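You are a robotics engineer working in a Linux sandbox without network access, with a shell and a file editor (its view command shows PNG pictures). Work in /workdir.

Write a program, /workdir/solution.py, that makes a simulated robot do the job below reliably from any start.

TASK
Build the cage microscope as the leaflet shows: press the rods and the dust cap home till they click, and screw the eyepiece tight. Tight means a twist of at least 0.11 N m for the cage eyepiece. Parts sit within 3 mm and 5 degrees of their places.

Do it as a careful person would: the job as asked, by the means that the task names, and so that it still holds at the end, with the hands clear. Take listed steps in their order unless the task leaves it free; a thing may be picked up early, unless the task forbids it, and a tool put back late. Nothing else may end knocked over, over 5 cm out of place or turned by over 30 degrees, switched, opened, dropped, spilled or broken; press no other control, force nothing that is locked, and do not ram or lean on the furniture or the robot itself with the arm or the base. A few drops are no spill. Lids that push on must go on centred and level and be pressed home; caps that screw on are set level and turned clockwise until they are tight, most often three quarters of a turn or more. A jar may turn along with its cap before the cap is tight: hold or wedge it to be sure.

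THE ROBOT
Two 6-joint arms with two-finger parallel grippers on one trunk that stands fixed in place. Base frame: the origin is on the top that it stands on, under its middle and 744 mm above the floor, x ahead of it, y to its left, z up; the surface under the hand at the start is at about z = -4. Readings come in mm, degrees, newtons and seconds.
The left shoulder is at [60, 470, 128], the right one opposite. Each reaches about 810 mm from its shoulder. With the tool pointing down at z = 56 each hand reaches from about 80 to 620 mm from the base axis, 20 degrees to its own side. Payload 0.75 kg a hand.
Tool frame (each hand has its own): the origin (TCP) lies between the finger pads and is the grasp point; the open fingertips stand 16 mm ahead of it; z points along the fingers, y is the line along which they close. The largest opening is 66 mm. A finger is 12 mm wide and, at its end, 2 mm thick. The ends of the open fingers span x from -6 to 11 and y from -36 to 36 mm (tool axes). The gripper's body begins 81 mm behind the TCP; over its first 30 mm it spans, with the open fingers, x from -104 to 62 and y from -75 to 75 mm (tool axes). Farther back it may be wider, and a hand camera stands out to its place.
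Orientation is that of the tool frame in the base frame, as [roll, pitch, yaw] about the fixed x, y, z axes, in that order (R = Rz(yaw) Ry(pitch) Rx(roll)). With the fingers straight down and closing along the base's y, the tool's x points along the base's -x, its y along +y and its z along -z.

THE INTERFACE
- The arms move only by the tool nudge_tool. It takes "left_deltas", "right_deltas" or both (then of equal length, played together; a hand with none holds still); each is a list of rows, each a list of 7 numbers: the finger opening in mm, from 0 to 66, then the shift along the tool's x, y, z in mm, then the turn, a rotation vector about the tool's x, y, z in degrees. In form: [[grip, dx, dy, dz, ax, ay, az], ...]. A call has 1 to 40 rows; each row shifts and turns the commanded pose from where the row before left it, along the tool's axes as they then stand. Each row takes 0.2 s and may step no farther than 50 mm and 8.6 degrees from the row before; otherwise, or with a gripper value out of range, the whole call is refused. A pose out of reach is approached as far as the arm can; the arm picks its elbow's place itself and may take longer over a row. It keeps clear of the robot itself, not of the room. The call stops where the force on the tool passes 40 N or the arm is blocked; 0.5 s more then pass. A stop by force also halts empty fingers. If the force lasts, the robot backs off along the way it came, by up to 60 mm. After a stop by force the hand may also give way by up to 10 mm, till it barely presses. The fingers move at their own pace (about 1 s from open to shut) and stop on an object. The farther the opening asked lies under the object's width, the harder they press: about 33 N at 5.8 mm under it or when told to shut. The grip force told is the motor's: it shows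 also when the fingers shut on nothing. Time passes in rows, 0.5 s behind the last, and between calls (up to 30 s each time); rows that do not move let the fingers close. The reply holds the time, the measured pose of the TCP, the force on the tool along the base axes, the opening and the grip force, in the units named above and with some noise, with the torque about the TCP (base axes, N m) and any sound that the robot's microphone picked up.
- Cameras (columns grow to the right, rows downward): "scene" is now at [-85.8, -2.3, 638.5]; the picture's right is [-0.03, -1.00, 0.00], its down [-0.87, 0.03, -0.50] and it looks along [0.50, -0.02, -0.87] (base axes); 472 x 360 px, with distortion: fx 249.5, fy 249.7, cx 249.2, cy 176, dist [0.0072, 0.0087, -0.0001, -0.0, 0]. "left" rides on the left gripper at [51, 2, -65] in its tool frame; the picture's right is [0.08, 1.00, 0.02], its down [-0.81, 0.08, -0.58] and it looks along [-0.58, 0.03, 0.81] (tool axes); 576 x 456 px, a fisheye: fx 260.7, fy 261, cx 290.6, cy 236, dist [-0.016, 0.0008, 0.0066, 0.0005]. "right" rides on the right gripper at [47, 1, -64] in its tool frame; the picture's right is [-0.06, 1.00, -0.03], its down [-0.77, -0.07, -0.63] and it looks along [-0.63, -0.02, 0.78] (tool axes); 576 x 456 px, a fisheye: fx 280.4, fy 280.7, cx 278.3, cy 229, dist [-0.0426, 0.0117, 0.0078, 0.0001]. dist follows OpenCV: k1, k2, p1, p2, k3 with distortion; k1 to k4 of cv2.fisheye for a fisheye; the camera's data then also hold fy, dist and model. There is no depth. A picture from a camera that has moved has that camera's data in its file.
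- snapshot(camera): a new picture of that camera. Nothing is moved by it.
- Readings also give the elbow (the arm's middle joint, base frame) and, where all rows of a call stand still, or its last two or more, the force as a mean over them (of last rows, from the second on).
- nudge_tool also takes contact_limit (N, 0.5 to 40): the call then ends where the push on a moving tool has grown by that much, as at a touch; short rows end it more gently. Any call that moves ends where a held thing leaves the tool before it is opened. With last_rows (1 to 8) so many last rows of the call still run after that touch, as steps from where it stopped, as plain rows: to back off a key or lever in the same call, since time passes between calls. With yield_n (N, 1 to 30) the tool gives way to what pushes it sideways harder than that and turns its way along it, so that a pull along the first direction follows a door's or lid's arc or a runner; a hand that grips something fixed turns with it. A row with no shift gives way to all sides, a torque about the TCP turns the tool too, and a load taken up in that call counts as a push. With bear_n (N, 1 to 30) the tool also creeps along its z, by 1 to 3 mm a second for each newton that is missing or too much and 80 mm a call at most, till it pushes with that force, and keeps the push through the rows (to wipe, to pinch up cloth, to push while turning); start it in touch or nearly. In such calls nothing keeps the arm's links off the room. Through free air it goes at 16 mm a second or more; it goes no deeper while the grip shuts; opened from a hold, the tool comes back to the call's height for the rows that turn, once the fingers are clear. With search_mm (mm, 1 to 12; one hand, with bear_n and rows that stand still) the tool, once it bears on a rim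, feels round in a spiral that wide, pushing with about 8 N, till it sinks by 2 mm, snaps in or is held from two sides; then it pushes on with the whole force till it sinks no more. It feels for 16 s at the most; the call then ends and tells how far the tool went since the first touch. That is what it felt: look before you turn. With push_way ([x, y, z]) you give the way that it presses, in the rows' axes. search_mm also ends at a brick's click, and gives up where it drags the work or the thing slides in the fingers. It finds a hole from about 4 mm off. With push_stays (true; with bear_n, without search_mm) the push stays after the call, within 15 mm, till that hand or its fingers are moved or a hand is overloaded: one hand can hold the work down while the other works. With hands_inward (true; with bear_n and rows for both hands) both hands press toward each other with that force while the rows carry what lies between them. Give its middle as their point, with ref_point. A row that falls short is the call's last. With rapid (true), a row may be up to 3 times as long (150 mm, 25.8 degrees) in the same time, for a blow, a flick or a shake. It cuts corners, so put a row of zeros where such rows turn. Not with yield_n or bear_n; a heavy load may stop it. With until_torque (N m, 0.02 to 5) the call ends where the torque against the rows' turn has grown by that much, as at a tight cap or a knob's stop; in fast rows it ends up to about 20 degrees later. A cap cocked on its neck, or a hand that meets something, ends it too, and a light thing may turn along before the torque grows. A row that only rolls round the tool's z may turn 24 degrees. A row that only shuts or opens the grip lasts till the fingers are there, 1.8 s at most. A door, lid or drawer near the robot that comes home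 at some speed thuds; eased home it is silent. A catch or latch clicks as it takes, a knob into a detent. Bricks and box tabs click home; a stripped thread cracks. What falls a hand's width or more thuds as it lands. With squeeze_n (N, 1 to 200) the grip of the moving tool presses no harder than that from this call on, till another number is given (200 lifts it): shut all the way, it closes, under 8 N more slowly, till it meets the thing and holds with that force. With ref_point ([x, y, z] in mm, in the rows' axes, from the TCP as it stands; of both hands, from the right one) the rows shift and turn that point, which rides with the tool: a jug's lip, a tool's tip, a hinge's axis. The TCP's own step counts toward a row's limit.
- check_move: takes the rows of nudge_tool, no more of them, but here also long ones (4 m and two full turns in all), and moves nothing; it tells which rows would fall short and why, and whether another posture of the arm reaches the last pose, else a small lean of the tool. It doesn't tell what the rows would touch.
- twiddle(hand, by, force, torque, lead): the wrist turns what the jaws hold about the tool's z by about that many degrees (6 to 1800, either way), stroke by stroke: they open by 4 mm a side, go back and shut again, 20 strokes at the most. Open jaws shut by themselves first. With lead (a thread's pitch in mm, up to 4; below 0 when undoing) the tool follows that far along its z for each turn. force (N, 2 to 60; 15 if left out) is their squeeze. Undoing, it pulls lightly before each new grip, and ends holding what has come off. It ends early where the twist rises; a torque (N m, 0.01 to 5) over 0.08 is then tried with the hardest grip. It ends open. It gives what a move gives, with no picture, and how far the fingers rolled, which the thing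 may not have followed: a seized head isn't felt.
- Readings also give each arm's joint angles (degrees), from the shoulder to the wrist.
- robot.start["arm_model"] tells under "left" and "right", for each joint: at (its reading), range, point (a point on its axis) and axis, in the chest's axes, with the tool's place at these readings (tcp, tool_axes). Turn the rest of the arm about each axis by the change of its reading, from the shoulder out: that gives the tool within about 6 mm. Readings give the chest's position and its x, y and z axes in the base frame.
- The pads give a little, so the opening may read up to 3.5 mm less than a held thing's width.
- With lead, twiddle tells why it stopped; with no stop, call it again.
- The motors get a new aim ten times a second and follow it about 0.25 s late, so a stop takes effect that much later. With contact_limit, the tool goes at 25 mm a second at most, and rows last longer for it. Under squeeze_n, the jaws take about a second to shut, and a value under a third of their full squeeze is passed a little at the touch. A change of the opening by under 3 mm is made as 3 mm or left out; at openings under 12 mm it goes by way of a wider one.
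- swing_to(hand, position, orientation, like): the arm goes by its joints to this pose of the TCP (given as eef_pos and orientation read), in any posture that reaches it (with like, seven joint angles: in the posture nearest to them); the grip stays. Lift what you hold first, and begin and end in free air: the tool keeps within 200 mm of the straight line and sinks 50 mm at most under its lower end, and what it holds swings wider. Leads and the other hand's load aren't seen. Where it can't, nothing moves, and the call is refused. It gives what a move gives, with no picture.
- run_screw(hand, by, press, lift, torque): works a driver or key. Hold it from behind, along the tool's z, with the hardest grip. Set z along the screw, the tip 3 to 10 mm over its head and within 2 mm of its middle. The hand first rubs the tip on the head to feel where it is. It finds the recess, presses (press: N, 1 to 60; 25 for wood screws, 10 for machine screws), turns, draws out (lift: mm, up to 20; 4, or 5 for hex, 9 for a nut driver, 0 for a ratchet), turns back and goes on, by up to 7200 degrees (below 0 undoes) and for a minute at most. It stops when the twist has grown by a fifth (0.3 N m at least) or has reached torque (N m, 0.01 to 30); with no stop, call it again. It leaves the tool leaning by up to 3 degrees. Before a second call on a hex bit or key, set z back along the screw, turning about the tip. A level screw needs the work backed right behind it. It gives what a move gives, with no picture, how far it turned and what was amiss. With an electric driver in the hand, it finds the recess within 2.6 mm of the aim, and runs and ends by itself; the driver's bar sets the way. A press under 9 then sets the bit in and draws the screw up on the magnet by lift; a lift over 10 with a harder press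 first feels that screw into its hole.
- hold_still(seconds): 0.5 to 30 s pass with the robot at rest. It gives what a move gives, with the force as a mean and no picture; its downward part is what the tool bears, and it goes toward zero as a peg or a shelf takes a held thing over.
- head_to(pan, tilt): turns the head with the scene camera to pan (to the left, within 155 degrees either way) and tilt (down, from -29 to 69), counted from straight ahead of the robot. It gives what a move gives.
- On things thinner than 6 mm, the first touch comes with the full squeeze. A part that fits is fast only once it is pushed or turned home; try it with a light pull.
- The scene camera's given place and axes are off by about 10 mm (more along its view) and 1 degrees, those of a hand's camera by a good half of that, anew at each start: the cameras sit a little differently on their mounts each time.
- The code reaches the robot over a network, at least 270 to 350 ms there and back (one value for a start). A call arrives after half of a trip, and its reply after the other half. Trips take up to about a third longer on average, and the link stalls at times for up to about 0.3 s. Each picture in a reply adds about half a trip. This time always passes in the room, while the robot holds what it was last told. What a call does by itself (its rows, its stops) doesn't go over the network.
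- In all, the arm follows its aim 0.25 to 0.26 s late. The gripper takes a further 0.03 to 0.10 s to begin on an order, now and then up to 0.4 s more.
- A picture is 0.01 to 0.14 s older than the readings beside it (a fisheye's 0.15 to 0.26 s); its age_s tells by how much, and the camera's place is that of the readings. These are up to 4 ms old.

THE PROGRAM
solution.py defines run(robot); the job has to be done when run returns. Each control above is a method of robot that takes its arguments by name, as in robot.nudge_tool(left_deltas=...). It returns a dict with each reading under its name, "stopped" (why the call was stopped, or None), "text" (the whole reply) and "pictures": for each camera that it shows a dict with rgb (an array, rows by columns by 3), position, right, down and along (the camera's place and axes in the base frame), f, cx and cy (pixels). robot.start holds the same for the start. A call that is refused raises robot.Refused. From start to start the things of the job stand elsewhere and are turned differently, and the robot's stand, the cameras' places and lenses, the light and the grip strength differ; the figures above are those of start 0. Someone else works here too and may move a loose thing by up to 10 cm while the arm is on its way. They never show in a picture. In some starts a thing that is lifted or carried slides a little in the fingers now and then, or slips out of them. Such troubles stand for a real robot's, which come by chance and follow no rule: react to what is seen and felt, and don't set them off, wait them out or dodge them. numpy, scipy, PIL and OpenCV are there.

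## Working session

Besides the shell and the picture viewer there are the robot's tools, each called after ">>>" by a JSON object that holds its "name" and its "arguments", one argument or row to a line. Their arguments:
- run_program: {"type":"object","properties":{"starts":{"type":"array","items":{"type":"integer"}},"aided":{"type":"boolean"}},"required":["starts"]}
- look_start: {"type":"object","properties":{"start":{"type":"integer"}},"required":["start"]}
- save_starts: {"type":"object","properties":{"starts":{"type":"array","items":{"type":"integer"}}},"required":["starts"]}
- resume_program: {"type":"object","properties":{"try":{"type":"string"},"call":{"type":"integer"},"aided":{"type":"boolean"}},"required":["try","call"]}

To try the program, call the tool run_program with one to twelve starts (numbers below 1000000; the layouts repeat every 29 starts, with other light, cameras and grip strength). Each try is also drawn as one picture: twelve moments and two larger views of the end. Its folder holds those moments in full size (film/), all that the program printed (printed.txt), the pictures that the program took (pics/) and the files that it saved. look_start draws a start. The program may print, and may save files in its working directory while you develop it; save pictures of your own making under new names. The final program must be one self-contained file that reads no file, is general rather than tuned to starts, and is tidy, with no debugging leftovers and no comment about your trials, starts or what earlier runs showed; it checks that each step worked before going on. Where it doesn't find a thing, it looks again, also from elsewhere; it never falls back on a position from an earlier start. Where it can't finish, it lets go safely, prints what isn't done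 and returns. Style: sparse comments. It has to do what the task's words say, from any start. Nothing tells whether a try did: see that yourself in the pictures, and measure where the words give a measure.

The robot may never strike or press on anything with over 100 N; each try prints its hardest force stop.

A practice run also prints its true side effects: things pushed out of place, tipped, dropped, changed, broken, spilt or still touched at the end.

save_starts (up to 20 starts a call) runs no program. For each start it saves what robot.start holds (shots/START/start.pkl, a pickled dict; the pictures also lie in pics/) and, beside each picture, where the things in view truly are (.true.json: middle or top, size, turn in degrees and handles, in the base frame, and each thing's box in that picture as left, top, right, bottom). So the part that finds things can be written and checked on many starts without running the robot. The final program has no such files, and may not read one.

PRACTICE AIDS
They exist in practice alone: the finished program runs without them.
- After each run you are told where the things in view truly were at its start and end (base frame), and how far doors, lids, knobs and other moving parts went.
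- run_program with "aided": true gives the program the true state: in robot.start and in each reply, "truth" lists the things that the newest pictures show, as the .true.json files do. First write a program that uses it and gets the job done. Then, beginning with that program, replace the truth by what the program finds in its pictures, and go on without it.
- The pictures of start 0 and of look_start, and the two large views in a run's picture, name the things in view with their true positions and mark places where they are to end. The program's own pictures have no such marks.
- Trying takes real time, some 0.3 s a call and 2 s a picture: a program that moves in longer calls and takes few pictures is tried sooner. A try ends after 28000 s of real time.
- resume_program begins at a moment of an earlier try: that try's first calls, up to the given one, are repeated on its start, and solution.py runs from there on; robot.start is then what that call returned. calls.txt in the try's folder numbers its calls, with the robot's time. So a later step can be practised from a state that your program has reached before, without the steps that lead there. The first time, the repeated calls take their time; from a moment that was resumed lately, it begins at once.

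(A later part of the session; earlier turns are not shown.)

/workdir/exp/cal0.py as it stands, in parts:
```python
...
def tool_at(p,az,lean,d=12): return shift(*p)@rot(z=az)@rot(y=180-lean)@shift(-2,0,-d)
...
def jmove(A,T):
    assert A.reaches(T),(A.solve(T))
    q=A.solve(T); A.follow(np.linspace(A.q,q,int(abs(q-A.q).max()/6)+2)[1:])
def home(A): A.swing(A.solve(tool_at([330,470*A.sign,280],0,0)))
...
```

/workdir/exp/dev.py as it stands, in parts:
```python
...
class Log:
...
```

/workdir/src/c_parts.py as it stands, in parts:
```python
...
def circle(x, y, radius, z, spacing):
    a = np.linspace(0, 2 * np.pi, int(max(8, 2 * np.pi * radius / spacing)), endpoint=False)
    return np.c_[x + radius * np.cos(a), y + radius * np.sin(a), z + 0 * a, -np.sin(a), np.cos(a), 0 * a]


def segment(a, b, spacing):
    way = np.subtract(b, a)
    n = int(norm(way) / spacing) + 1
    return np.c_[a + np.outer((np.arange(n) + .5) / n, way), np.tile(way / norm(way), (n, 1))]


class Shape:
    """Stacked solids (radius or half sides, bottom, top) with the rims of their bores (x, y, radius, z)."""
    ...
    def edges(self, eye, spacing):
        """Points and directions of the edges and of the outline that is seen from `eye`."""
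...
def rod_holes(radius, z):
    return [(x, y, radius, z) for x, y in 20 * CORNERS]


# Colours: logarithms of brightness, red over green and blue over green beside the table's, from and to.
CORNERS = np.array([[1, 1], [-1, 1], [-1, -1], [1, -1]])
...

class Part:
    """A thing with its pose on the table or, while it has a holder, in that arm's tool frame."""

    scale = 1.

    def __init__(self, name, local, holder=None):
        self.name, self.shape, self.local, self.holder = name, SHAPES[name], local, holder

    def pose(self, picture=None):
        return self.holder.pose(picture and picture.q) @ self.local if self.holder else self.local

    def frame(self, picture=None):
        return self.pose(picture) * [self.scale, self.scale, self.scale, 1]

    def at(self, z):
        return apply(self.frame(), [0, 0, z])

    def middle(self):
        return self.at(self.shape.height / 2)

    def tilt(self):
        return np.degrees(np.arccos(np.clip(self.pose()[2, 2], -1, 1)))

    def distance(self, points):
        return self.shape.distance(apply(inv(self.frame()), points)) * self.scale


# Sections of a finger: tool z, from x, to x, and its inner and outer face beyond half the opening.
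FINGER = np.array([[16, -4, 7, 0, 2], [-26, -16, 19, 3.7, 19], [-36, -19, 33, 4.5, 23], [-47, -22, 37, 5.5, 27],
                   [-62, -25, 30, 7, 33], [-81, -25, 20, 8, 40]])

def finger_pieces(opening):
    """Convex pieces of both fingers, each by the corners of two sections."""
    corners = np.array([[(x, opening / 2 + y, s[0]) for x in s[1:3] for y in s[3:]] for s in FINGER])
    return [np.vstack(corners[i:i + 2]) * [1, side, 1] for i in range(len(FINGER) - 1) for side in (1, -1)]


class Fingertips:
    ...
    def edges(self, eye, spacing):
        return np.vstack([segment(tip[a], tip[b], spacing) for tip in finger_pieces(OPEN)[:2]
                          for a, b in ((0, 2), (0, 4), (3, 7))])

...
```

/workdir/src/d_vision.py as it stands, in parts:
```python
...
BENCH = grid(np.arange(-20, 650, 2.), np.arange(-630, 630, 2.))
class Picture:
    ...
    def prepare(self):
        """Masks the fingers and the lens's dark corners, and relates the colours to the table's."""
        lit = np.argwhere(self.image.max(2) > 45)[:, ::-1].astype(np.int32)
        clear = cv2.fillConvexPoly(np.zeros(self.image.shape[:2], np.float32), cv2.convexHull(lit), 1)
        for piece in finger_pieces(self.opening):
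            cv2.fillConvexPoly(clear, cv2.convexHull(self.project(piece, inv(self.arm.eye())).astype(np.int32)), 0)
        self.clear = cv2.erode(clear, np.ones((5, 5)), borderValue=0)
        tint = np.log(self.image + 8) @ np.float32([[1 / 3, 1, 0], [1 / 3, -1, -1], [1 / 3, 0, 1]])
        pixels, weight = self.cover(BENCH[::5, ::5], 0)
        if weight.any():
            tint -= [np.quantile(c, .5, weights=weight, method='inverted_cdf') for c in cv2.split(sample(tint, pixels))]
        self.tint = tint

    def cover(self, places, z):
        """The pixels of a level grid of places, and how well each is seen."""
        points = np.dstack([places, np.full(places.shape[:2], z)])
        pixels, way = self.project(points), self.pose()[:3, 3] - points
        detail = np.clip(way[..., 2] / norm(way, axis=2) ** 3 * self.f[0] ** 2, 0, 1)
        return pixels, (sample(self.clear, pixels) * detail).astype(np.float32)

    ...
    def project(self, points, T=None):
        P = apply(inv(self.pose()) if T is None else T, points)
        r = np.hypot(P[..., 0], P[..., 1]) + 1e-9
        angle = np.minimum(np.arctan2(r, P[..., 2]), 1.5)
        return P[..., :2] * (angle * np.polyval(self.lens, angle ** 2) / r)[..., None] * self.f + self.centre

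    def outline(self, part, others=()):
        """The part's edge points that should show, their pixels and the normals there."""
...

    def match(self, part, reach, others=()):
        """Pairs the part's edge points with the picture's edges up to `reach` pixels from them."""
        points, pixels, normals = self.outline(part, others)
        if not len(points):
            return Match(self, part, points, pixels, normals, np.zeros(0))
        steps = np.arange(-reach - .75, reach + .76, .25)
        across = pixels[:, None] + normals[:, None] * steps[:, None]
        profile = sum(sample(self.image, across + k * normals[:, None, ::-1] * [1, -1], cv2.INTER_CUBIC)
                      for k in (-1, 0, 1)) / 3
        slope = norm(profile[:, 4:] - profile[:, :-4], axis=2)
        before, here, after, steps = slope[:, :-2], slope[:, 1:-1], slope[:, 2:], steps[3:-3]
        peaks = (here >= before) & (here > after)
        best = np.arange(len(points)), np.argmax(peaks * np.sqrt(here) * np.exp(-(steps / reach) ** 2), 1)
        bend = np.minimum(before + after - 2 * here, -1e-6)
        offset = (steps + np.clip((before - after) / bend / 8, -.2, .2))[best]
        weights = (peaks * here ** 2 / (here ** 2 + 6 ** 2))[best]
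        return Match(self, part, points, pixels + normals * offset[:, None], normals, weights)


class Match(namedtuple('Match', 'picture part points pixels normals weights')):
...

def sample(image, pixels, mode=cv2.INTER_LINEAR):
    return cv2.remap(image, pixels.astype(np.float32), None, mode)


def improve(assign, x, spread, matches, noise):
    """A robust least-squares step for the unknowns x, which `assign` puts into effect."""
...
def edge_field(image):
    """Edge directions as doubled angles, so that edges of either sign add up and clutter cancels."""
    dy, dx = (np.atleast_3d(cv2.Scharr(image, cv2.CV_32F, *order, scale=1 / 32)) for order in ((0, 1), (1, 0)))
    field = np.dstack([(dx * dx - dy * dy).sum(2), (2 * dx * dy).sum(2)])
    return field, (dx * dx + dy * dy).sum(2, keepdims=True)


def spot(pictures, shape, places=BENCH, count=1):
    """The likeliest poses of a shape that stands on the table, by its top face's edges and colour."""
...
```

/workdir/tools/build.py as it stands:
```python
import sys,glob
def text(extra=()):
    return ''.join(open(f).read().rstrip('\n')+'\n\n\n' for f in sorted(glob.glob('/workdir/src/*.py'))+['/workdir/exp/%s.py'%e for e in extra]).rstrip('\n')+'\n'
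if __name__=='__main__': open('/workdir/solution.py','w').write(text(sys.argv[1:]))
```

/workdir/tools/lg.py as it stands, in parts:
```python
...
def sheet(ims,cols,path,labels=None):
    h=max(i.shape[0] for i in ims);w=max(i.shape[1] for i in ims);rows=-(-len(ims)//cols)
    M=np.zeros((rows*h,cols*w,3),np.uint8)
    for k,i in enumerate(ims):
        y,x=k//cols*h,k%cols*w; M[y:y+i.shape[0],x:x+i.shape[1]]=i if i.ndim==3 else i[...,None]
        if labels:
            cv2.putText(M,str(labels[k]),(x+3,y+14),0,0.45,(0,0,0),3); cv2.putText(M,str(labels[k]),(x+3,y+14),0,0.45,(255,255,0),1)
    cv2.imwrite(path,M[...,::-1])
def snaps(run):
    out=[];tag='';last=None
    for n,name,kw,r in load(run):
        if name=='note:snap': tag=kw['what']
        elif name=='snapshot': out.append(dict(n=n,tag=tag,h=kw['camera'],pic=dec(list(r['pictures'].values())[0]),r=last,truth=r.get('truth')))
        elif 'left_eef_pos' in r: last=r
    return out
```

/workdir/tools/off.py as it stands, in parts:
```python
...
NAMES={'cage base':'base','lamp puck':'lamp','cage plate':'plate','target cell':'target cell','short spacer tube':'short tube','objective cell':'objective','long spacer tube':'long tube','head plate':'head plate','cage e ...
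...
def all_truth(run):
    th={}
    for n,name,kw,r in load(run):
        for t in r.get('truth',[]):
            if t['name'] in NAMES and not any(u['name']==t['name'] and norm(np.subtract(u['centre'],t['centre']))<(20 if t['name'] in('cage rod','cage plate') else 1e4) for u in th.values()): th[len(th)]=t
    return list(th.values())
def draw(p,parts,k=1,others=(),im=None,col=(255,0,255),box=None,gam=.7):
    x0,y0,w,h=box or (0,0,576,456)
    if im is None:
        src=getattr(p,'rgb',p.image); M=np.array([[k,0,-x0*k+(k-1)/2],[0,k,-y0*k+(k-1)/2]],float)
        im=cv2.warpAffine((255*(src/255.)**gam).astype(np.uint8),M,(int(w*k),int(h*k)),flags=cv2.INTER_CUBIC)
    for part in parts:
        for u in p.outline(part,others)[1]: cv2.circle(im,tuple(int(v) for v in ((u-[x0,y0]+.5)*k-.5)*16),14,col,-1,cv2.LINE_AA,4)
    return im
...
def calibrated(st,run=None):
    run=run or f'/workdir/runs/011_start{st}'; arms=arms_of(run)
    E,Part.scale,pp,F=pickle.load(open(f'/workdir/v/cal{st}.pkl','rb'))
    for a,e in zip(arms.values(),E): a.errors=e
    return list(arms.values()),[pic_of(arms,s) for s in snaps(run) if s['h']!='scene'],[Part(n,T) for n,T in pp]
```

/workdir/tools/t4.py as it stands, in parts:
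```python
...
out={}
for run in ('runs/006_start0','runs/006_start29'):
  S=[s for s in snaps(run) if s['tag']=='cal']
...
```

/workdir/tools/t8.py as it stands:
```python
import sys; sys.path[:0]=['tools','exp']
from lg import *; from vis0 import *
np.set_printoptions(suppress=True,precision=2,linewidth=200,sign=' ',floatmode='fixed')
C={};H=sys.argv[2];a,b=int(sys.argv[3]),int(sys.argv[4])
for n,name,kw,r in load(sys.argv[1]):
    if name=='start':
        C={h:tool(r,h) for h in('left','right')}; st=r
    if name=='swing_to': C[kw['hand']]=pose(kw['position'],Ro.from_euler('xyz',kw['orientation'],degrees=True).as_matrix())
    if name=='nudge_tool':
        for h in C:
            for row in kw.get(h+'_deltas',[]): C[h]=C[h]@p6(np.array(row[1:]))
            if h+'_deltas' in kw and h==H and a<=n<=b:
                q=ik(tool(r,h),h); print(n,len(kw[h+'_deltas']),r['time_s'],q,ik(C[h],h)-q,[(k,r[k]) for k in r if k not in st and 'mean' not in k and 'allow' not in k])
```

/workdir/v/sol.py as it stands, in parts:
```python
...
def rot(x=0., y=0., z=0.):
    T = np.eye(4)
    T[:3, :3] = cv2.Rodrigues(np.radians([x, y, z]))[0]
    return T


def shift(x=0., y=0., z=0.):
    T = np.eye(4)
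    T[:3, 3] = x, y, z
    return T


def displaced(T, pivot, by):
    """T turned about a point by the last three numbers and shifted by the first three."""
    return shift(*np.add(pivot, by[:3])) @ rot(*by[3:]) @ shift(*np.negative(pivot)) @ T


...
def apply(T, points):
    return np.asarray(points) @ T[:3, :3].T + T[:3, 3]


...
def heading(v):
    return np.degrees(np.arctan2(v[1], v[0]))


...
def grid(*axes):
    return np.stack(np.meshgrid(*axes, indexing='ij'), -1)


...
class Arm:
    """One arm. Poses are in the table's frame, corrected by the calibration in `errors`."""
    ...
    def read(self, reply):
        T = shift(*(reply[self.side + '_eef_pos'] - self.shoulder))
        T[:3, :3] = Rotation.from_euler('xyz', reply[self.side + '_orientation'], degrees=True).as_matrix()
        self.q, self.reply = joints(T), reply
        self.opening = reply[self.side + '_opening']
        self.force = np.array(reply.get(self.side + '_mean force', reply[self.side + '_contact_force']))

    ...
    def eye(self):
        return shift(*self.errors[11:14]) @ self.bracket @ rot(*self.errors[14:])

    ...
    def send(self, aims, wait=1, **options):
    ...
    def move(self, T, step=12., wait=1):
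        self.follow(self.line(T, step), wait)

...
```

```bash
cd /workdir && python3 - <<'EOF'
s=open('src/c_parts.py').read()
a=s.index("# Colours:"); b=s.index("class Part:")
s=s[:a]+'''# A top face's colour: ranges of the logarithms of brightness, red/green and blue/green, less the table's.
CORNERS = np.array([[1, 1], [-1, 1], [-1, -1], [1, -1]])
CELL = [(9.5, .4, 6), (12.5, 6, 17), (11.6, 17, 18)], [(0, 0, 8.9, 18)]
PALE, DARK = [(0, .9), (-.08, .09), (-.11, .09)], [(-2.5, -.18), (-.12, .14), (-.12, .14)]
SHAPES = {
    'base': Shape([((60, 60), 0, 24)], [(0, 0, 13.1, 24), *rod_holes(3.35, 24)], [(-.5, .5), (-.4, -.06), (.05, .3)]),
    'rod stand': Shape([((25, 87.5), 0, 28)], (), PALE),
    'lamp': Shape([(12.5, 0, 29.2)], [(0, 0, 9, 30)], [(-.3, .7), (-.08, .25), (-2, -.2)]),
    'plate': Shape([((27, 27), 0, 12)], [(0, 0, 10.1, 12), *rod_holes(3.5, 12)], DARK),
    'target cell': Shape(*CELL, PALE),
    'short tube': Shape([(18, 0, 20)], [(0, 0, 13.1, 20)], PALE),
    'objective': Shape(*CELL, [(-.8, .4), (.03, .3), (-.8, -.13)]),
    'long tube': Shape([(18, 0, 32)], [(0, 0, 13.1, 32)], [(-2, .2), (-2, -.25), (-1.2, -.12)]),
    'head plate': Shape([((27, 27), 0, 12), (14.5, 12, 17)], [(0, 0, 9.9, 17), *rod_holes(3.5, 12)],
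                        [(-2, .3), (.6, 3), (-1.5, .8)], face=0),
    'eyepiece': Shape([(9.3, .4, 6), (14.5, 6, 10.2), (15, 10.2, 26), (14.5, 26, 29.6), (11.4, 29.6, 39)], (), DARK),
    'dust cap': Shape([(15.5, 0, 13), (14.6, 13, 14)], (), [(-.5, .5), (.2, .9), (-1.5, -.25)]),
    'rod': Shape([(3, 0, 128)], (), PALE),
}


'''+s[b:]
a=s.index("FINGER = "); b=s.index("def finger_pieces")
s=s[:a]+'''FINGER = np.array([[14.5, -1.2, 9.4, -.15, -.15], [-26, -15.1, 17.5, 3.55, 17.5], [-36, -19, 33, 4.5, 23],
                   [-47, -22, 37, 5.5, 27], [-62, -25, 30, 7, 33], [-81, -25, 20, 8, 40]])


'''+s[b:]
open('src/c_parts.py','w').write(s)
s=open('src/d_vision.py').read()
s=s.replace('''        self.tint = tint
''','''        field, strength = edge_field(self.image)
        self.tint, self.field = tint, field / (strength + 2.5 ** 2) * self.clear[..., None]
''')
s=s.replace('''    def match(self, part''','''    def support(self, part, moves, others=()):
        """How many of the part's edge points lie along edges after each of the moves, and of how many."""
        points, _, normals = self.outline(part, others)
        moved = apply(part.frame(self), points) @ moves[:, :3, :3].transpose(0, 2, 1) + moves[:, None, :3, 3]
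        x, y = normals.T
        return (sample(self.field, self.project(moved)) * np.c_[x * x - y * y, 2 * x * y]).sum((1, 2)), len(points)

    def match(self, part''')
s=s.replace('''        if not len(points):
            return Match(self, part, points, pixels, normals, np.zeros(0))
''','')
s=s.replace('''def sample(image, pixels, mode=cv2.INTER_LINEAR):
''','''def sample(image, pixels, mode=cv2.INTER_LINEAR):
    if not pixels.size:
        return np.zeros(pixels.shape[:2] + image.shape[2:])
''')
s+='''

def support(pictures, part, others=(), moves=np.eye(4)[None]):
    hits, counts = zip(*(picture.support(part, moves, others) for picture in pictures))
    return sum(hits) / (sum(counts) + 10)


def hunt(pictures, part, moves, others=()):
    """Moves the part by whichever of the moves the pictures bear out best."""
    scores = support(pictures, part, others, moves)
    part.place(moves[scores.argmax()] @ part.pose())
    return scores.max()


def shifts(*axes):
    return np.array([shift(*v) for v in grid(*axes).reshape(-1, len(axes))])


def fit(pictures, part, spread, others=(), reaches=(4, 2.5, 1.5), pivot=None):
    """Fits the part's pose to the edges, within the spread of its shift and turn along the table's axes."""
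    T, x = part.pose(), np.zeros(6)
    pivot = part.middle() if pivot is None else pivot
    for reach in reaches:
        matches = [picture.match(part, reach, others) for picture in pictures]
        x = improve(lambda by: part.place(displaced(T, pivot, by)), x, np.array(spread), matches, reach / 3)
    return support(pictures, part, others)[0]


def best_views(pictures, place, count=5):
    return sorted(pictures, key=lambda p: -p.cover(place[:2] + 15 * CORNERS[None], 15)[1].sum())[:count]


def standing(pictures, name, places, count):
    for score, T in spot(pictures, SHAPES[name], places, count):
        part = Part(name, T)
        yield np.sqrt(max(score, 0)) * fit(best_views(pictures, T[:3, 3]), part, [3, 3, 0, 0, 0, 4]), part


def lying(pictures, name, places, count):
    shape = SHAPES[name]
    blob = Shape([(.25 * (shape.width + shape.height), 0, shape.radius)], (), shape.colour)
    moves = shifts(*[np.arange(-8, 9, 2)] * 2)
    for score, T in spot(pictures, blob, places, count):
        views, side = best_views(pictures, T[:3, 3]), rot(y=90) @ shift(*Part.scale * np.array([-shape.radius, 0, -shape.height / 2]))
        parts = sorted((Part(name, T @ rot(z=turn) @ side) for turn in range(0, 360, 15)),
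                       key=lambda part: -hunt(views, part, moves))
        for part in parts[:4]:
            yield np.sqrt(max(score, 0)) * fit(views, part, [3, 3, 0, 0, 0, 8]), part
'''
open('src/d_vision.py','w').write(s)
s=open('src/c_parts.py').read()
s=s.replace('''    def frame(self''','''    def place(self, T):
        self.local = inv(self.holder.pose()) @ T if self.holder else T

    def frame(self''')
open('src/c_parts.py','w').write(s)
EOF
cat > tools/f7.py <<'EOF'
from off import *
for st in map(int,sys.argv[1:]):
    A,P,parts=calibrated(st); t0=time.time()
    th=all_truth(f'runs/011_start{st}'); t2=[t for t in th if t['name'] not in('cage rod','cage eyepiece')]
    G=cv2.estimateAffinePartial2D(np.array([t['centre'][:2] for t in t2]),np.array([p.local[:2,3] for p in parts]))[0]
    out=[]
    for n in list(SHAPES)[:11]:
        opts=list((lying if n=='eyepiece' else standing)(P,n,BENCH,4))
        W=[G@[*t['centre'][:2],1] for t in th if NAMES[t['name']]==n]
        good=[max([s for s,p in opts if norm(p.middle()[:2]-w)<5]+[0]) for w in W]
        bad=max([(s,min(th,key=lambda t:norm(G@[*t['centre'][:2],1]-p.middle()[:2])),p) for s,p in opts if min(norm(p.middle()[:2]-w) for w in W)>=5],key=lambda o:o[0])
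        out.append('%s %.2f/%.2f%s'%(n[:4],min(good),bad[0],NAMES[bad[1]['name']][:4] if norm(G@[*bad[1]['centre'][:2],1]-bad[2].middle()[:2])<25 else ''))
        if n=='eyepiece': out.append(str([(round(float(s),2),round(heading(p.local[:3,2]))) for s,p in opts[:4]]))
    print(st,' | '.join(out),round(time.time()-t0))
    stand=[p for p in parts if p.name=='rod stand'][0]
    for y in (-67.5,-22.5,22.5,67.5):
        rod=Part('rod',shift(*apply(stand.frame(),[0,y,5]))); pv=rod.at(11)
        V=best_views(P,pv,8); g=np.arange(-5,5.1,.5)
        s=hunt(V,rod,np.array([displaced(np.eye(4),pv,[0,0,0,a,b,0]) for a in g for b in g]),parts); s2=fit(V,rod,[.3,.3,0,1,1,0],parts,(2,1.5),pv)
        print('   rod %.2f %.2f tilt %.1f'%(s,s2,rod.tilt()),min((G@[*t['centre'][:2],1]-rod.middle()[:2] for t in th if t['name']=='cage rod'),key=norm),end='')
    print()
EOF
export OMP_NUM_THREADS=1 OPENBLAS_NUM_THREADS=1; python3 tools/f7.py 0 2 3 12 > v/o1 & (sleep 1; python3 tools/f7.py 16 21 27 28 > v/o2); wait; cat v/o1 v/o2
```

```text
0 base 0.80/0.06 | rod  0.71/0.29 | lamp 0.59/0.12long | plat 0.59/0.08shor | targ 0.56/0.13 | shor 0.68/0.15targ | obje 0.68/0.19head | long 0.80/0.11lamp | head 0.60/0.18plat | eyep 0.27/0.16shor | [(0.16, 121), (0.15, 135), (0.13, 105), (0.15, 145)] | dust 0.84/0.20obje 13
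   rod 0.77 0.77 tilt 0.2 [0.01 0.47]   rod 0.77 0.76 tilt 0.3 [-0.77  0.29]   rod 0.72 0.71 tilt 0.1 [-0.66  0.25]   rod 0.71 0.70 tilt 0.1 [-0.44  0.1 ]
2 base 0.80/0.06 | rod  0.65/0.31 | lamp 0.83/0.15obje | plat 0.62/0.12 | targ 0.70/0.14 | shor 0.81/0.18targ | obje 0.64/0.22head | long 0.82/0.11shor | head 0.72/0.19plat | eyep 0.31/0.12shor | [(0.31, 76), (0.3, 76), (0.15, -104), (0.15, -95)] | dust 0.83/0.21shor 13
   rod 0.74 0.74 tilt 0.1 [-0.3   0.14]   rod 0.71 0.70 tilt 0.1 [ 0.3  -0.24]   rod 0.63 0.63 tilt 0.1 [-0.01  0.39]   rod 0.68 0.69 tilt 0.4 [-0.48 -0.29]
3 base 0.87/0.05 | rod  0.62/0.33 | lamp 0.69/0.14obje | plat 0.59/0.10shor | targ 0.71/0.15 | shor 0.76/0.22targ | obje 0.63/0.26targ | long 0.77/0.12lamp | head 0.71/0.19plat | eyep 0.25/0.17shor | [(0.16, 133), (0.17, 148), (0.16, 118), (0.15, -43)] | dust 0.76/0.31obje 13
   rod 0.80 0.79 tilt 0.0 [-0.27 -0.03]   rod 0.77 0.79 tilt 2.2 [ 0.26 -0.1 ]   rod 0.74 0.75 tilt 2.2 [-0.21 -0.43]   rod 0.67 0.66 tilt 2.1 [0.41 0.01]
12 base 0.78/0.08 | rod  0.61/0.38 | lamp 0.77/0.22obje | plat 0.61/0.13 | targ 0.76/0.11 | shor 0.68/0.20targ | obje 0.57/0.26targ | long 0.62/0.13lamp | head 0.60/0.19plat | eyep 0.32/0.12shor | [(0.32, -54), (0.32, -54), (0.18, 131), (0.17, 121)] | dust 0.86/0.18targ 13
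   rod 0.74 0.76 tilt 2.4 [0.04 0.45]   rod 0.70 0.69 tilt 2.2 [ 0.05 -0.41]   rod 0.71 0.71 tilt 2.3 [-0.11 -0.19]   rod 0.68 0.68 tilt 1.9 [-0.14 -0.25]
16 base 0.79/0.04 | rod  0.58/0.32 | lamp 0.73/0.16long | plat 0.51/0.13eyep | targ 0.62/0.13 | shor 0.54/0.20targ | obje 0.60/0.24targ | long 0.59/0.12lamp | head 0.47/0.18plat | eyep 0.26/0.15shor | [(0.26, 108), (0.25, 105), (0.19, -72), (0.26, 108)] | dust 0.80/0.28obje 12
   rod 0.72 0.72 tilt 0.3 [-0.2  -0.07]   rod 0.76 0.77 tilt 2.0 [-0.06 -0.71]   rod 0.73 0.73 tilt 0.2 [-0.17 -0.86]   rod 0.69 0.70 tilt 2.1 [-0.06  0.1 ]
21 base 0.80/0.07 | rod  0.64/0.32 | lamp 0.80/0.14long | plat 0.36/0.13eyep | targ 0.71/0.21shor | shor 0.83/0.25targ | obje 0.54/0.28lamp | long 0.77/0.16lamp | head 0.72/0.17plat | eyep 0.25/0.15shor | [(0.15, -149), (0.15, -136), (0.14, -124), (0.12, -162)] | dust 0.78/0.19obje 13
   rod 0.71 0.73 tilt 3.2 [ 0.25 -0.35]   rod 0.68 0.70 tilt 2.3 [-0.18  0.45]   rod 0.71 0.72 tilt 0.2 [-0.07 -0.03]   rod 0.71 0.71 tilt 3.5 [ 0.33 -0.26]
27 base 0.82/0.07 | rod  0.61/0.27 | lamp 0.30/0.15long | plat 0.63/0.14 | targ 0.76/0.10 | shor 0.64/0.20targ | obje 0.68/0.18dust | long 0.80/0.09shor | head 0.56/0.19plat | eyep 0.23/0.17shor | [(0.23, 159), (0.23, 159), (0.15, -106), (0.13, 74)] | dust 0.84/0.27obje 13
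   rod 0.68 0.77 tilt 3.5 [-0.07  0.2 ]   rod 0.75 0.75 tilt 2.2 [ 0.53 -0.04]   rod 0.72 0.73 tilt 3.8 [-0.16 -0.29]   rod 0.73 0.73 tilt 2.4 [ 0.12 -0.29]
28 base 0.68/0.06 | rod  0.64/0.29 | lamp 0.76/0.12base | plat 0.62/0.12 | targ 0.72/0.11 | shor 0.77/0.18targ | obje 0.70/0.08lamp | long 0.74/0.13shor | head 0.68/0.19plat | eyep 0.20/0.13shor | [(0.13, -76), (0.11, -59), (0.13, -123), (0.12, -88)] | dust 0.86/0.29obje 13
   rod 0.66 0.74 tilt 3.6 [ 0.25 -0.39]   rod 0.75 0.76 tilt 0.0 [0.16 0.17]   rod 0.70 0.71 tilt 2.1 [-0.44  0.06]   rod 0.59 0.66 tilt 2.2 [0.33 0.01]
```

```bash
cd /workdir && sed -i "s/,\[(k,r\[k\]) for k in r if k not in st and 'mean' not in k and 'allow' not in k\])/,joints(r,h)[3:],ik(C[h],h)[3:])/" tools/t8.py && python3 tools/t8.py 10 right 3 11; python3 tools/t8.py 10 right 20 50
```

```text
3 13 7.4 [ 27.77   8.38  88.49 -28.30  70.01  66.86] [ 0.17 -0.38 -1.00 -0.61 -0.47  0.36] [-28.30  70.10  66.80] [-28.90  69.54  67.22]
4 8 9.9 [ 27.97  18.88 105.26 -39.98  48.12  87.01] [-0.23 -0.39 -0.22 -0.39  0.02  0.32] [-39.90  48.10  86.90] [-40.38  48.13  87.33]
5 7 12.1 [ 27.57  22.55 106.78 -43.72  44.30  92.19] [-0.09 -0.42 -0.19 -0.55  0.27  0.54] [-43.70  44.30  92.10] [-44.27  44.56  92.73]
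6 2 13.4 [ 27.60  22.85 106.78 -44.34  44.33  92.98] [ 0.31 -0.48 -1.08  0.07  0.24 -0.25] [-44.20  44.30  92.80] [-44.27  44.56  92.73]
7 2 14.6 [ 27.65  22.87 106.42 -44.07  44.75  92.91] [ 0.39 -1.01 -0.71 -0.20 -0.19 -0.18] [-44.00  44.70  92.80] [-44.27  44.56  92.73]
8 2 15.8 [ 27.70  22.97 106.48 -44.38  44.16  92.93] [ 0.45 -0.44 -0.54  0.11  0.41 -0.20] [-44.20  44.20  92.80] [-44.27  44.56  92.73]
9 2 17.1 [ 27.76  23.04 106.77 -44.32  44.36  92.85] [ 0.27 -1.78 -0.05  0.05  0.21 -0.13] [-44.20  44.30  92.60] [-44.27  44.56  92.73]
10 2 18.3 [ 27.73  22.97 106.64 -44.46  44.55  92.92] [ 0.03 -1.79 -0.83  0.19  0.01 -0.19] [-44.30  44.50  92.70] [-44.27  44.56  92.73]
11 2 19.6 [ 27.74  22.95 106.65 -44.18  44.31  92.80] [ 0.38 -1.66 -0.48 -0.09  0.26 -0.07] [-44.10  44.40  92.70] [-44.27  44.56  92.73]
20 8 33.3 [ 27.85  22.36 106.75 -43.56  44.55  91.95] [-0.03 -0.23 -0.16 -0.71  0.01  0.78] [-43.50  44.60  91.80] [-44.27  44.56  92.73]
21 2 34.5 [ 27.65  22.48 106.51 -43.61  44.65  92.10] [-0.24 -0.34 -0.88 -0.66 -0.09  0.63] [-43.60  44.60  92.00] [-44.27  44.56  92.73]
22 2 35.8 [ 27.64  22.58 106.48 -43.94  44.80  92.36] [ 0.34 -0.47 -0.45 -0.34 -0.23  0.37] [-43.90  44.80  92.30] [-44.27  44.56  92.73]
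23 2 37.0 [ 27.66  22.61 106.51 -43.97  44.77  92.43] [ 0.48 -0.41 -0.50 -0.30 -0.21  0.30] [-43.90  44.80  92.30] [-44.27  44.56  92.73]
24 2 38.3 [ 27.78  22.59 106.52 -43.82  44.74  92.42] [ 0.41 -0.97 -0.49 -0.45 -0.18  0.31] [-43.80  44.70  92.30] [-44.27  44.56  92.73]
25 2 39.5 [ 27.77  22.90 106.65 -44.28  44.41  92.96] [ 0.06 -0.42  0.05 -0.38 -0.16  0.30] [-44.20  44.40  92.80] [-44.67  44.25  93.26]
26 2 41.4 [ 27.77  22.91 106.65 -44.28  44.46  92.88] [ 0.06 -0.42  0.05 -0.38 -0.21  0.38] [-44.20  44.50  92.80] [-44.67  44.25  93.26]
27 9 44.1 [ 27.44   8.09  88.66 -28.76  69.91  67.12] [-0.12 -1.30 -1.17  0.09 -0.15 -0.36] [-28.70  70.00  67.00] [-28.66  69.76  66.76]
28 24 49.7 [ 58.73  -4.98 108.53  41.35  56.21 -67.64] [ 0.37 -1.20 -0.41  0.06  0.08 -0.19] [ 41.30  56.20 -67.60] [ 41.41  56.28 -67.83]
29 8 52.1 [ 59.05   9.77 123.12  64.77  36.60 -99.83] [ 0.12 -0.31  0.42  1.52 -0.24 -1.33] [ 64.80  36.60 -99.90] [  66.29   36.35 -101.16]
30 7 54.4 [  58.78   14.31  124.49   74.63   34.58 -111.25] [-0.22 -0.09  0.37  0.49 -0.59 -0.34] [  74.50   34.60 -111.20] [  75.12   33.99 -111.59]
31 2 55.7 [  58.86   14.31  124.51   74.78   34.40 -111.40] [-0.48  0.46 -0.45  0.34 -0.41 -0.19] [  74.60   34.40 -111.20] [  75.12   33.99 -111.59]
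32 2 56.9 [  58.93   14.37  124.47   74.85   34.33 -111.49] [-0.53  0.60 -0.39  0.27 -0.34 -0.10] [  74.90   34.30 -111.60] [  75.12   33.99 -111.59]
33 2 58.2 [  58.92   14.44  124.54   75.41   34.32 -112.19] [-0.56  0.61  0.00 -0.29 -0.32  0.60] [  75.30   34.20 -112.10] [  75.12   33.99 -111.59]
34 2 59.4 [  58.95   14.47  124.49   75.12   34.39 -112.05] [-0.69  0.73  0.19  0.00 -0.40  0.46] [  75.10   34.40 -112.10] [  75.12   33.99 -111.59]
35 2 60.8 [  58.93   14.63  124.47   75.59   34.51 -112.62] [-0.74  0.74  0.23 -0.47 -0.51  1.03] [  75.50   34.40 -112.60] [  75.12   33.99 -111.59]
36 2 62.0 [  58.97   14.59  124.53   75.71   34.38 -112.70] [-0.92  0.96  0.37 -0.59 -0.39  1.11] [  75.50   34.40 -112.50] [  75.12   33.99 -111.59]
37 2 63.3 [  58.98   14.58  124.48   75.41   34.42 -112.48] [-0.96  1.09  0.61 -0.29 -0.43  0.89] [  75.40   34.40 -112.60] [  75.12   33.99 -111.59]
38 2 64.5 [  58.98   14.60  124.48   75.44   34.41 -112.51] [-1.01  1.23  0.65 -0.32 -0.42  0.92] [  75.40   34.40 -112.50] [  75.12   33.99 -111.59]
39 2 65.8 [  59.00   14.68  124.50   75.72   34.45 -112.93] [-1.08  1.30  0.75 -0.60 -0.46  1.34] [  75.70   34.40 -113.00] [  75.12   33.99 -111.59]
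40 2 67.0 [  58.98   14.68  124.49   75.71   34.46 -112.93] [-1.17  1.46  0.93 -0.59 -0.47  1.34] [  75.70   34.40 -113.00] [  75.12   33.99 -111.59]
41 2 68.2 [  59.01   14.69  124.55   76.01   34.43 -113.06] [-1.26  1.60  0.99 -0.89 -0.44  1.47] [  75.90   34.40 -113.00] [  75.12   33.99 -111.59]
42 2 69.5 [  59.02   14.67  124.58   76.09   34.36 -113.05] [-1.34  1.76  1.16 -0.97 -0.36  1.46] [  75.90   34.40 -113.00] [  75.12   33.99 -111.59]
43 2 70.7 [  58.98   14.73  124.51   75.95   34.51 -113.09] [-1.34  1.83  1.39 -0.83 -0.52  1.50] [  75.80   34.40 -113.00] [  75.12   33.99 -111.59]
44 2 72.2 [  59.03   14.70  124.49   75.79   34.39 -112.83] [-1.49  2.06  1.45 -0.67 -0.40  1.24] [  75.80   34.40 -113.00] [  75.12   33.99 -111.59]
45 2 73.4 [  59.04   14.70  124.55   75.86   34.38 -113.13] [-1.50  2.18  1.51 -0.74 -0.39  1.54] [  75.70   34.40 -113.10] [  75.12   33.99 -111.59]
46 2 74.7 [  59.00   14.73  124.49   75.74   34.50 -113.04] [-1.52  2.29  1.70 -0.62 -0.51  1.45] [  75.70   34.40 -113.10] [  75.12   33.99 -111.59]
47 2 75.9 [  59.01   14.76  124.55   76.07   34.45 -113.29] [-1.64  2.44  1.71 -0.95 -0.46  1.70] [  76.00   34.40 -113.20] [  75.12   33.99 -111.59]
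48 2 77.1 [  59.03   14.75  124.64   76.45   34.36 -113.42] [-1.72  2.59  1.83 -1.33 -0.37  1.83] [  76.30   34.40 -113.40] [  75.12   33.99 -111.59]
49 2 78.4 [  59.06   14.78  124.47   75.83   34.45 -112.88] [-1.80  2.69  1.26 -0.71 -0.46  1.29] [  75.80   34.40 -112.90] [  75.12   33.99 -111.59]
50 2 79.6 [  59.04   14.83  124.49   76.09   34.45 -113.21] [-1.83  2.81  1.20 -0.97 -0.46  1.62] [  76.00   34.40 -113.10] [  75.12   33.99 -111.59]
```

```bash
cd /workdir && cat > exp/e7.py <<'EOF'
def run(robot):
    robot=Log(robot); L=Arm(robot,'left'); R=Arm(robot,'right')
    home(L);home(R)
    A=R; T=tool_at([300,-20,120],40,20); jmove(A,shift(z=40)@T); A.move(T,6)
    def trial(tag,fn,n=8):
        print(tag); Q=[];P=[]
        for i in range(n):
            q=A.q; p=apply(A.pose(),[0,0,12]); fn(i); Q.append(A.q-q); P.append(rot(z=-A.q[0])[:3,:3]@(apply(A.pose(),[0,0,12])-p))
        print(np.c_[Q,P].T)
    trial('still',lambda i:A.send([A.aim],1),4)
    trial('shoulder .15',lambda i:A.send([A.aim+[0,.15,0,0,0,0]],1),12)
    trial('shoulder .15 slow',lambda i:A.send(np.linspace(A.aim,A.aim+[0,.15,0,0,0,0],7)[1:],3),12)
    trial('waist .1',lambda i:A.send([A.aim+[.1,0,0,0,0,0]],1),14)
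    trial('elbow .15',lambda i:A.send([A.aim+[0,0,.15,0,0,0]],1),12)
    trial('q4 .1',lambda i:A.send([A.aim+[0,0,0,0,.1,0]],1),12)
    trial('q3 .1',lambda i:A.send([A.aim+[0,0,0,.1,0,0]],1),12)
    trial('tiny',lambda i:A.send([A.aim+[0,0,0,0,0,.01]],1),8)
EOF
python3 tools/build.py dev cal0 e7
```

```text
(no output)
```

>>> {"name": "run_program", "arguments": {
  "starts": [0],
  "aided": true
}}

```text
start 0: the program ran to its end; ended at 135 s after 90 calls; force stops 0; side effects: none; picture: runs/012_start0/film.png
truly, at the start (base frame, mm): cage base middle [292.0, -13.0, 9.0], turned 78.0 degrees; lamp puck middle [513.0, -328.0, 12.0], turned 165.0 degrees; cage plate middle [130.0, -213.0, 3.0], turned 85.0 degrees; target cell middle [173.0, -55.0, 6.0], turned 25.0 degrees; short spacer tube middle [480.0, 37.0, 7.0], turned -81.0 degrees; cage plate middle [209.0, -318.0, 3.0], turned 131.0 degrees; objective cell middle [404.0, 14.0, 6.0], turned -140.0 degrees; long spacer tube middle [324.0, -186.0, 13.0], turned -116.0 degrees; head plate middle [206.0, -151.0, 5.0], turned 122.0 degrees; cage rod middle [205.0, 215.0, 67.0], turned -163.0 degrees; cage rod middle [239.0, 184.0, 67.0], turned 69.0 degrees; cage rod middle [274.0, 153.0, 67.0], turned 59.0 degrees; cage rod middle [309.0, 122.0, 67.0], turned 88.0 degrees; cage eyepiece middle [534.0, 163.0, 12.0], turned -51.0 degrees; dust cap middle [428.0, -236.0, 4.0], turned 103.0 degrees; rod stand middle [257.0, 168.0, 11.0], turned -132.0 degrees
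truly, at the end (base frame, mm): cage base middle [292.0, -13.0, 9.0], turned 78.0 degrees; lamp puck middle [513.0, -328.0, 12.0], turned 165.0 degrees; cage plate middle [130.0, -213.0, 3.0], turned 85.0 degrees; target cell middle [173.0, -55.0, 6.0], turned 25.0 degrees; short spacer tube middle [480.0, 37.0, 7.0], turned -81.0 degrees; cage plate middle [209.0, -318.0, 3.0], turned 131.0 degrees; objective cell middle [404.0, 14.0, 6.0], turned -140.0 degrees; long spacer tube middle [324.0, -186.0, 13.0], turned -116.0 degrees; head plate middle [206.0, -151.0, 5.0], turned 122.0 degrees; cage rod middle [205.0, 215.0, 67.0], turned -163.0 degrees; cage rod middle [239.0, 184.0, 67.0], turned 69.0 degrees; cage rod middle [274.0, 153.0, 67.0], turned 59.0 degrees; cage rod middle [309.0, 122.0, 67.0], turned 88.0 degrees; cage eyepiece middle [534.0, 163.0, 12.0], turned -51.0 degrees; dust cap middle [428.0, -236.0, 4.0], turned 103.0 degrees; rod stand middle [257.0, 168.0, 11.0], turned -132.0 degrees
1   0.01  0.05 -0.02  0.    0.08  0.   -0.02 -0.01  0.    0.02 -0.  ]
 [-0.03  0.02  0.   -0.04  0.08 -0.01  0.   -0.03 -0.   -0.   -0.02  0.04]
 [ 0.04 -0.03  0.12  0.38 -0.13  0.09  0.    0.35  0.17  0.17  0.09 -0.06]
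 [-0.05 -0.   -0.09  0.05  0.04 -0.16  0.   -0.01 -0.04  0.04  0.31  0.  ]
 [ 0.12  0.01 -0.2  -0.26  0.5  -0.11  0.   -0.33  0.19 -0.08  0.46  0.02]
 [ 0.03  0.    0.12 -0.1  -0.04  0.08  0.   -0.06  0.03  0.   -0.45 -0.01]
 [-0.57  0.09  0.12 -1.04 -1.17  0.02  0.   -0.63 -1.61 -0.64 -2.17  0.22]
 [ 0.74  0.04  0.25  0.11 -0.04  0.2   0.   -0.05 -0.25  0.17  1.   -0.01]
 [-0.11 -0.   -0.49 -1.61 -0.32 -0.19  0.   -1.5  -1.12 -0.91 -0.83  0.  ]]
q4 .1
[[-0.04  0.    0.02 -0.03  0.    0.04  0.    0.   -0.02 -0.01 -0.01  0.01]
 [ 0.02  0.   -0.01 -0.05  0.    0.03  0.    0.    0.01 -0.02  0.01  0.  ]
 [ 0.18  0.    0.15  0.1   0.   -0.04  0.    0.   -0.01  0.03 -0.01 -0.02]
 [ 0.05  0.   -0.08 -0.05  0.   -0.11  0.    0.   -0.07  0.    0.   -0.02]
 [-0.11  0.   -0.23  0.42  0.    0.07  0.    0.    0.5  -0.01  0.    0.04]
 [-0.04  0.    0.09 -0.11  0.    0.1   0.    0.   -0.   -0.   -0.01  0.11]
 [-0.61  0.    0.02 -2.05  0.   -0.01  0.    0.   -1.74 -0.09  0.04 -0.  ]
 [-0.14  0.   -0.01 -0.55  0.   -0.02  0.    0.   -0.52 -0.04 -0.09 -0.  ]
 [-1.11  0.   -0.59 -0.42  0.    0.    0.    0.   -0.32 -0.    0.    0.1 ]]
q3 .1
[[-0.02  0.    0.04  0.    0.    0.   -0.04  0.03 -0.02  0.    0.   -0.01]
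 [ 0.02  0.   -0.    0.    0.    0.   -0.04  0.01  0.03  0.    0.    0.01]
 [-0.02  0.    0.03  0.    0.    0.    0.05 -0.04 -0.    0.    0.   -0.02]
 [ 0.44  0.   -0.11  0.    0.    0.    0.48 -0.05  0.06  0.    0.    0.62]
 [ 0.13  0.    0.03  0.    0.    0.    0.23  0.16  0.06  0.    0.    0.06]
 [-0.07  0.    0.1   0.    0.    0.   -0.01  0.04 -0.05  0.    0.   -0.05]
 [-0.52  0.   -0.23  0.    0.    0.   -1.17 -0.38 -0.24  0.    0.   -0.24]
 [ 1.17  0.   -0.01  0.    0.    0.    1.12  0.05  0.02  0.    0.    1.87]
 [-0.42  0.   -0.1   0.    0.    0.   -0.32 -0.   -0.3   0.    0.   -0.32]]
tiny
[[ 0.    0.    0.    0.    0.    0.    0.    0.  ]
 [ 0.    0.    0.    0.    0.    0.03  0.    0.  ]
 [ 0.    0.    0.    0.    0.    0.04  0.    0.  ]
 [ 0.    0.    0.    0.    0.   -0.01  0.    0.  ]
 [ 0.    0.    0.    0.    0.   -0.06  0.    0.  ]
 [ 0.    0.    0.    0.    0.    0.01  0.    0.  ]
 [ 0.    0.    0.    0.    0.   -0.    0.    0.  ]
 [ 0.    0.    0.    0.    0.   -0.    0.    0.  ]
 [ 0.    0.    0.    0.    0.   -0.4   0.    0.  ]]
```

```bash
cd /workdir && sed -n 1,41p runs/012_start0/printed.txt
```

```text
still
[[ 0.   -0.01  0.    0.  ]
 [ 0.   -0.01  0.    0.  ]
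 [ 0.    0.04  0.    0.  ]
 [ 0.   -0.    0.    0.  ]
 [ 0.   -0.03  0.    0.  ]
 [ 0.   -0.    0.    0.  ]
 [ 0.   -0.09  0.    0.  ]
 [ 0.   -0.04  0.    0.  ]
 [ 0.   -0.1   0.    0.  ]]
shoulder .15
[[-0.03  0.   -0.16 -0.1  -0.02  0.04  0.04 -0.01  0.    0.01 -0.03  0.01]
 [ 0.09  0.09  0.24  0.01  0.11  0.03  0.49  0.01  0.18  0.06  0.15  0.34]
 [ 0.12 -0.01  0.05  0.07  0.06  0.09  0.08 -0.01 -0.01 -0.01  0.07 -0.08]
 [ 0.02 -0.01  0.25  0.09 -0.08 -0.03 -0.16  0.    0.07 -0.01  0.03 -0.05]
 [-0.23 -0.09  0.16 -0.12 -0.14 -0.11  0.74  0.   -0.1  -0.05 -0.35  0.33]
 [-0.11  0.02 -0.05 -0.04 -0.04  0.07  0.2  -0.01 -0.11  0.02 -0.01  0.07]
 [ 0.18  0.31 -0.97  0.03  0.16 -0.04 -3.18  0.04  0.31  0.18  0.83 -0.93]
 [-0.13  0.03 -0.7  -0.53 -0.38  0.31 -0.4  -0.09  0.27  0.08 -0.06 -0.17]
 [-1.3  -0.7  -2.74 -0.4  -1.2  -0.7  -5.57 -0.   -1.51 -0.4  -1.39 -2.83]]
shoulder .15 slow
[[ 0.01 -0.01 -0.    0.01  0.    0.05 -0.03 -0.01  0.01 -0.02  0.01 -0.  ]
 [ 0.    0.06  0.15  0.1   0.36  0.13  0.02 -0.03  0.05 -0.08  0.44 -0.02]
 [-0.02  0.17 -0.08  0.02 -0.13  0.15 -0.04  0.12 -0.03  0.28  0.04  0.09]
 [-0.07 -0.04 -0.2  -0.05  0.26 -0.06  0.04  0.04 -0.    0.05  0.06 -0.02]
 [ 0.06 -0.45  0.37 -0.1   0.45 -0.15 -0.35 -0.23 -0.01 -0.36  0.5  -0.29]
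 [-0.05  0.05  0.3   0.15 -0.02  0.03 -0.04 -0.01  0.01 -0.11  0.03  0.03]
 [-0.05  0.72 -0.96  0.22 -1.19 -0.28  1.41  0.21  0.18 -0.14 -2.34  0.58]
 [-0.15 -0.02 -0.78 -0.01  0.65  0.32 -0.03  0.09  0.08  0.16  0.11  0.03]
 [ 0.1  -1.09 -1.12 -0.9  -2.94 -1.91  0.32 -0.29 -0.2  -0.69 -4.65 -0.09]]
waist .1
[[-0.01  0.03 -0.01 -0.02  0.05  0.09  0.1   0.15  0.    0.15  0.1   0.12  0.    0.14]
 [ 0.16  0.03 -0.03  0.07 -0.01 -0.03 -0.05  0.15  0.    0.12  0.03 -0.08 -0.02  0.05]
 [-0.13 -0.04  0.08 -0.06  0.01  0.07  0.12 -0.12  0.   -0.02 -0.02  0.06  0.03 -0.04]
 [-0.06 -0.14 -0.03  0.06  0.01 -0.   -0.01  0.03  0.    0.01  0.06 -0.05  0.03  0.05]
 [ 0.23  0.09 -0.04  0.07 -0.01 -0.04 -0.07  0.18  0.    0.02 -0.27  0.15 -0.03  0.08]
 [-0.07  0.2   0.12 -0.05 -0.06 -0.    0.01 -0.07  0.    0.15  0.07  0.04 -0.11  0.01]
 [-0.24 -0.06 -0.28 -0.02  0.02 -0.15 -0.28 -0.08  0.    0.04  1.09 -0.75 -0.04 -0.04]
 [-0.32 -0.16 -0.13  0.01  0.45  0.82  0.87  1.31  0.    1.35  1.14  0.88  0.1   1.31]
 [-0.81  0.   -0.2  -0.41  0.   -0.1  -0.2  -0.81  0.   -0.91  0.01  0.19 -0.   -0.31]]
elbow .15
```

```bash
cd /workdir
sed -i "s/\[(9.3, .4, 6), (14.5, 6, 10.2), (15, 10.2, 26), (14.5, 26, 29.6), (11.4, 29.6, 39)\]/[(9.3, .4, 6), (14.8, 6, 29.4), (11.4, 29.4, 39)]/" src/c_parts.py
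cat > tools/f8.py <<'EOF'
from off import *
run='runs/006_start0'; A,P,parts=calibrated(0,run); S=[s for s in snaps(run) if s['h']!='scene']
print([(i,s['h'][0],s['tag']) for i,s in enumerate(S[:10])])
BODY=[((-22,22),(-75,75),(-112,-81)),((-104,-50),(-24,24),(-135,-85)),((-60,0),(-20,20),(-135,-105)),((28,64),(-20,20),(-95,-52)),((-28,28),(-30,30),(-220,-112))]
ims=[]
for p,s in list(zip(P,S))[:6]:
    o=[a for a in A if a is not p.arm][0]; o.read(s['r']); T=o.pose()
    pts=[Shape([((np.ptp(x)/2,np.ptp(y)/2),*z)]).edges(np.ones(3),4)[:,:3]+[np.mean(x),np.mean(y),0] for x,y,z in BODY]
    pts+=[segment(f[i],f[i+4],3)[:,:3] for f in finger_pieces(o.opening) for i in range(4)]
    u=p.project(apply(T,np.vstack(pts))); c=(u.min(0)+u.max(0))/2; w=min(np.ptp(u,axis=0).max()*1.1,400); k=560/w; box=(c[0]-w/2,c[1]-w/2,w,w)
    im=draw(p,[],k,box=box,gam=.55)
    for v in u: cv2.circle(im,tuple(int(t) for t in (v-box[:2])*k),1,(255,0,255),-1)
    ims.append(im)
sheet(ims,3,'v/a.png')
EOF
python3 tools/f8.py
cat > tools/f9.py <<'EOF'
from off import *
ROOM=grid(np.arange(-160,800,8.),np.arange(-760,760,8.)); LEVELS=np.arange(0,321,16.)
ims=[]
for st in (0,12,16,21,27,28):
    A,P,parts=calibrated(st); t0=time.time()
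    votes=0
    for p in P:
        plain=cv2.inRange(p.tint,np.array([-.5,-.05,-.05]),np.array([.25,.05,.05]))*(edge_field(cv2.GaussianBlur(p.image,(0,0),1))[1][...,0]<3.5**2)
        plain=cv2.morphologyEx(plain*p.clear/255,cv2.MORPH_OPEN,np.ones((9,9)))
        votes=votes+np.array([sample(plain,p.project(np.dstack([ROOM,ROOM[...,0]*0+z]))) for z in LEVELS])
    H=LEVELS[np.argmax(np.r_[votes[:-1]>1.5,votes[-1:]>-1],0)]
    im=cv2.applyColorMap((H*255/320).astype(np.uint8),cv2.COLORMAP_TURBO)[::-1,::-1,::-1]
    im=cv2.resize(im,None,fx=3,fy=3,interpolation=0)
    for q in parts: cv2.circle(im,(int((756-q.local[1,3])*3/8),int((796-q.local[0,3])*3/8)),2,(255,255,255),-1)
    ims.append(im); print(time.time()-t0)
sheet(ims,3,'v/b.png')
EOF
python3 tools/f9.py
```

```text
[(0, 'l', 'side0'), (1, 'l', 'side45'), (2, 'l', 'side90'), (3, 'l', 'side135'), (4, 'l', 'side180'), (5, 'l', 'side270'), (6, 'r', 'cal'), (7, 'r', 'cal'), (8, 'r', 'cal'), (9, 'r', 'cal')]
0.6598689556121826
0.6468691825866699
0.6673903465270996
0.6348252296447754
0.6578028202056885
0.6482377052307129
```

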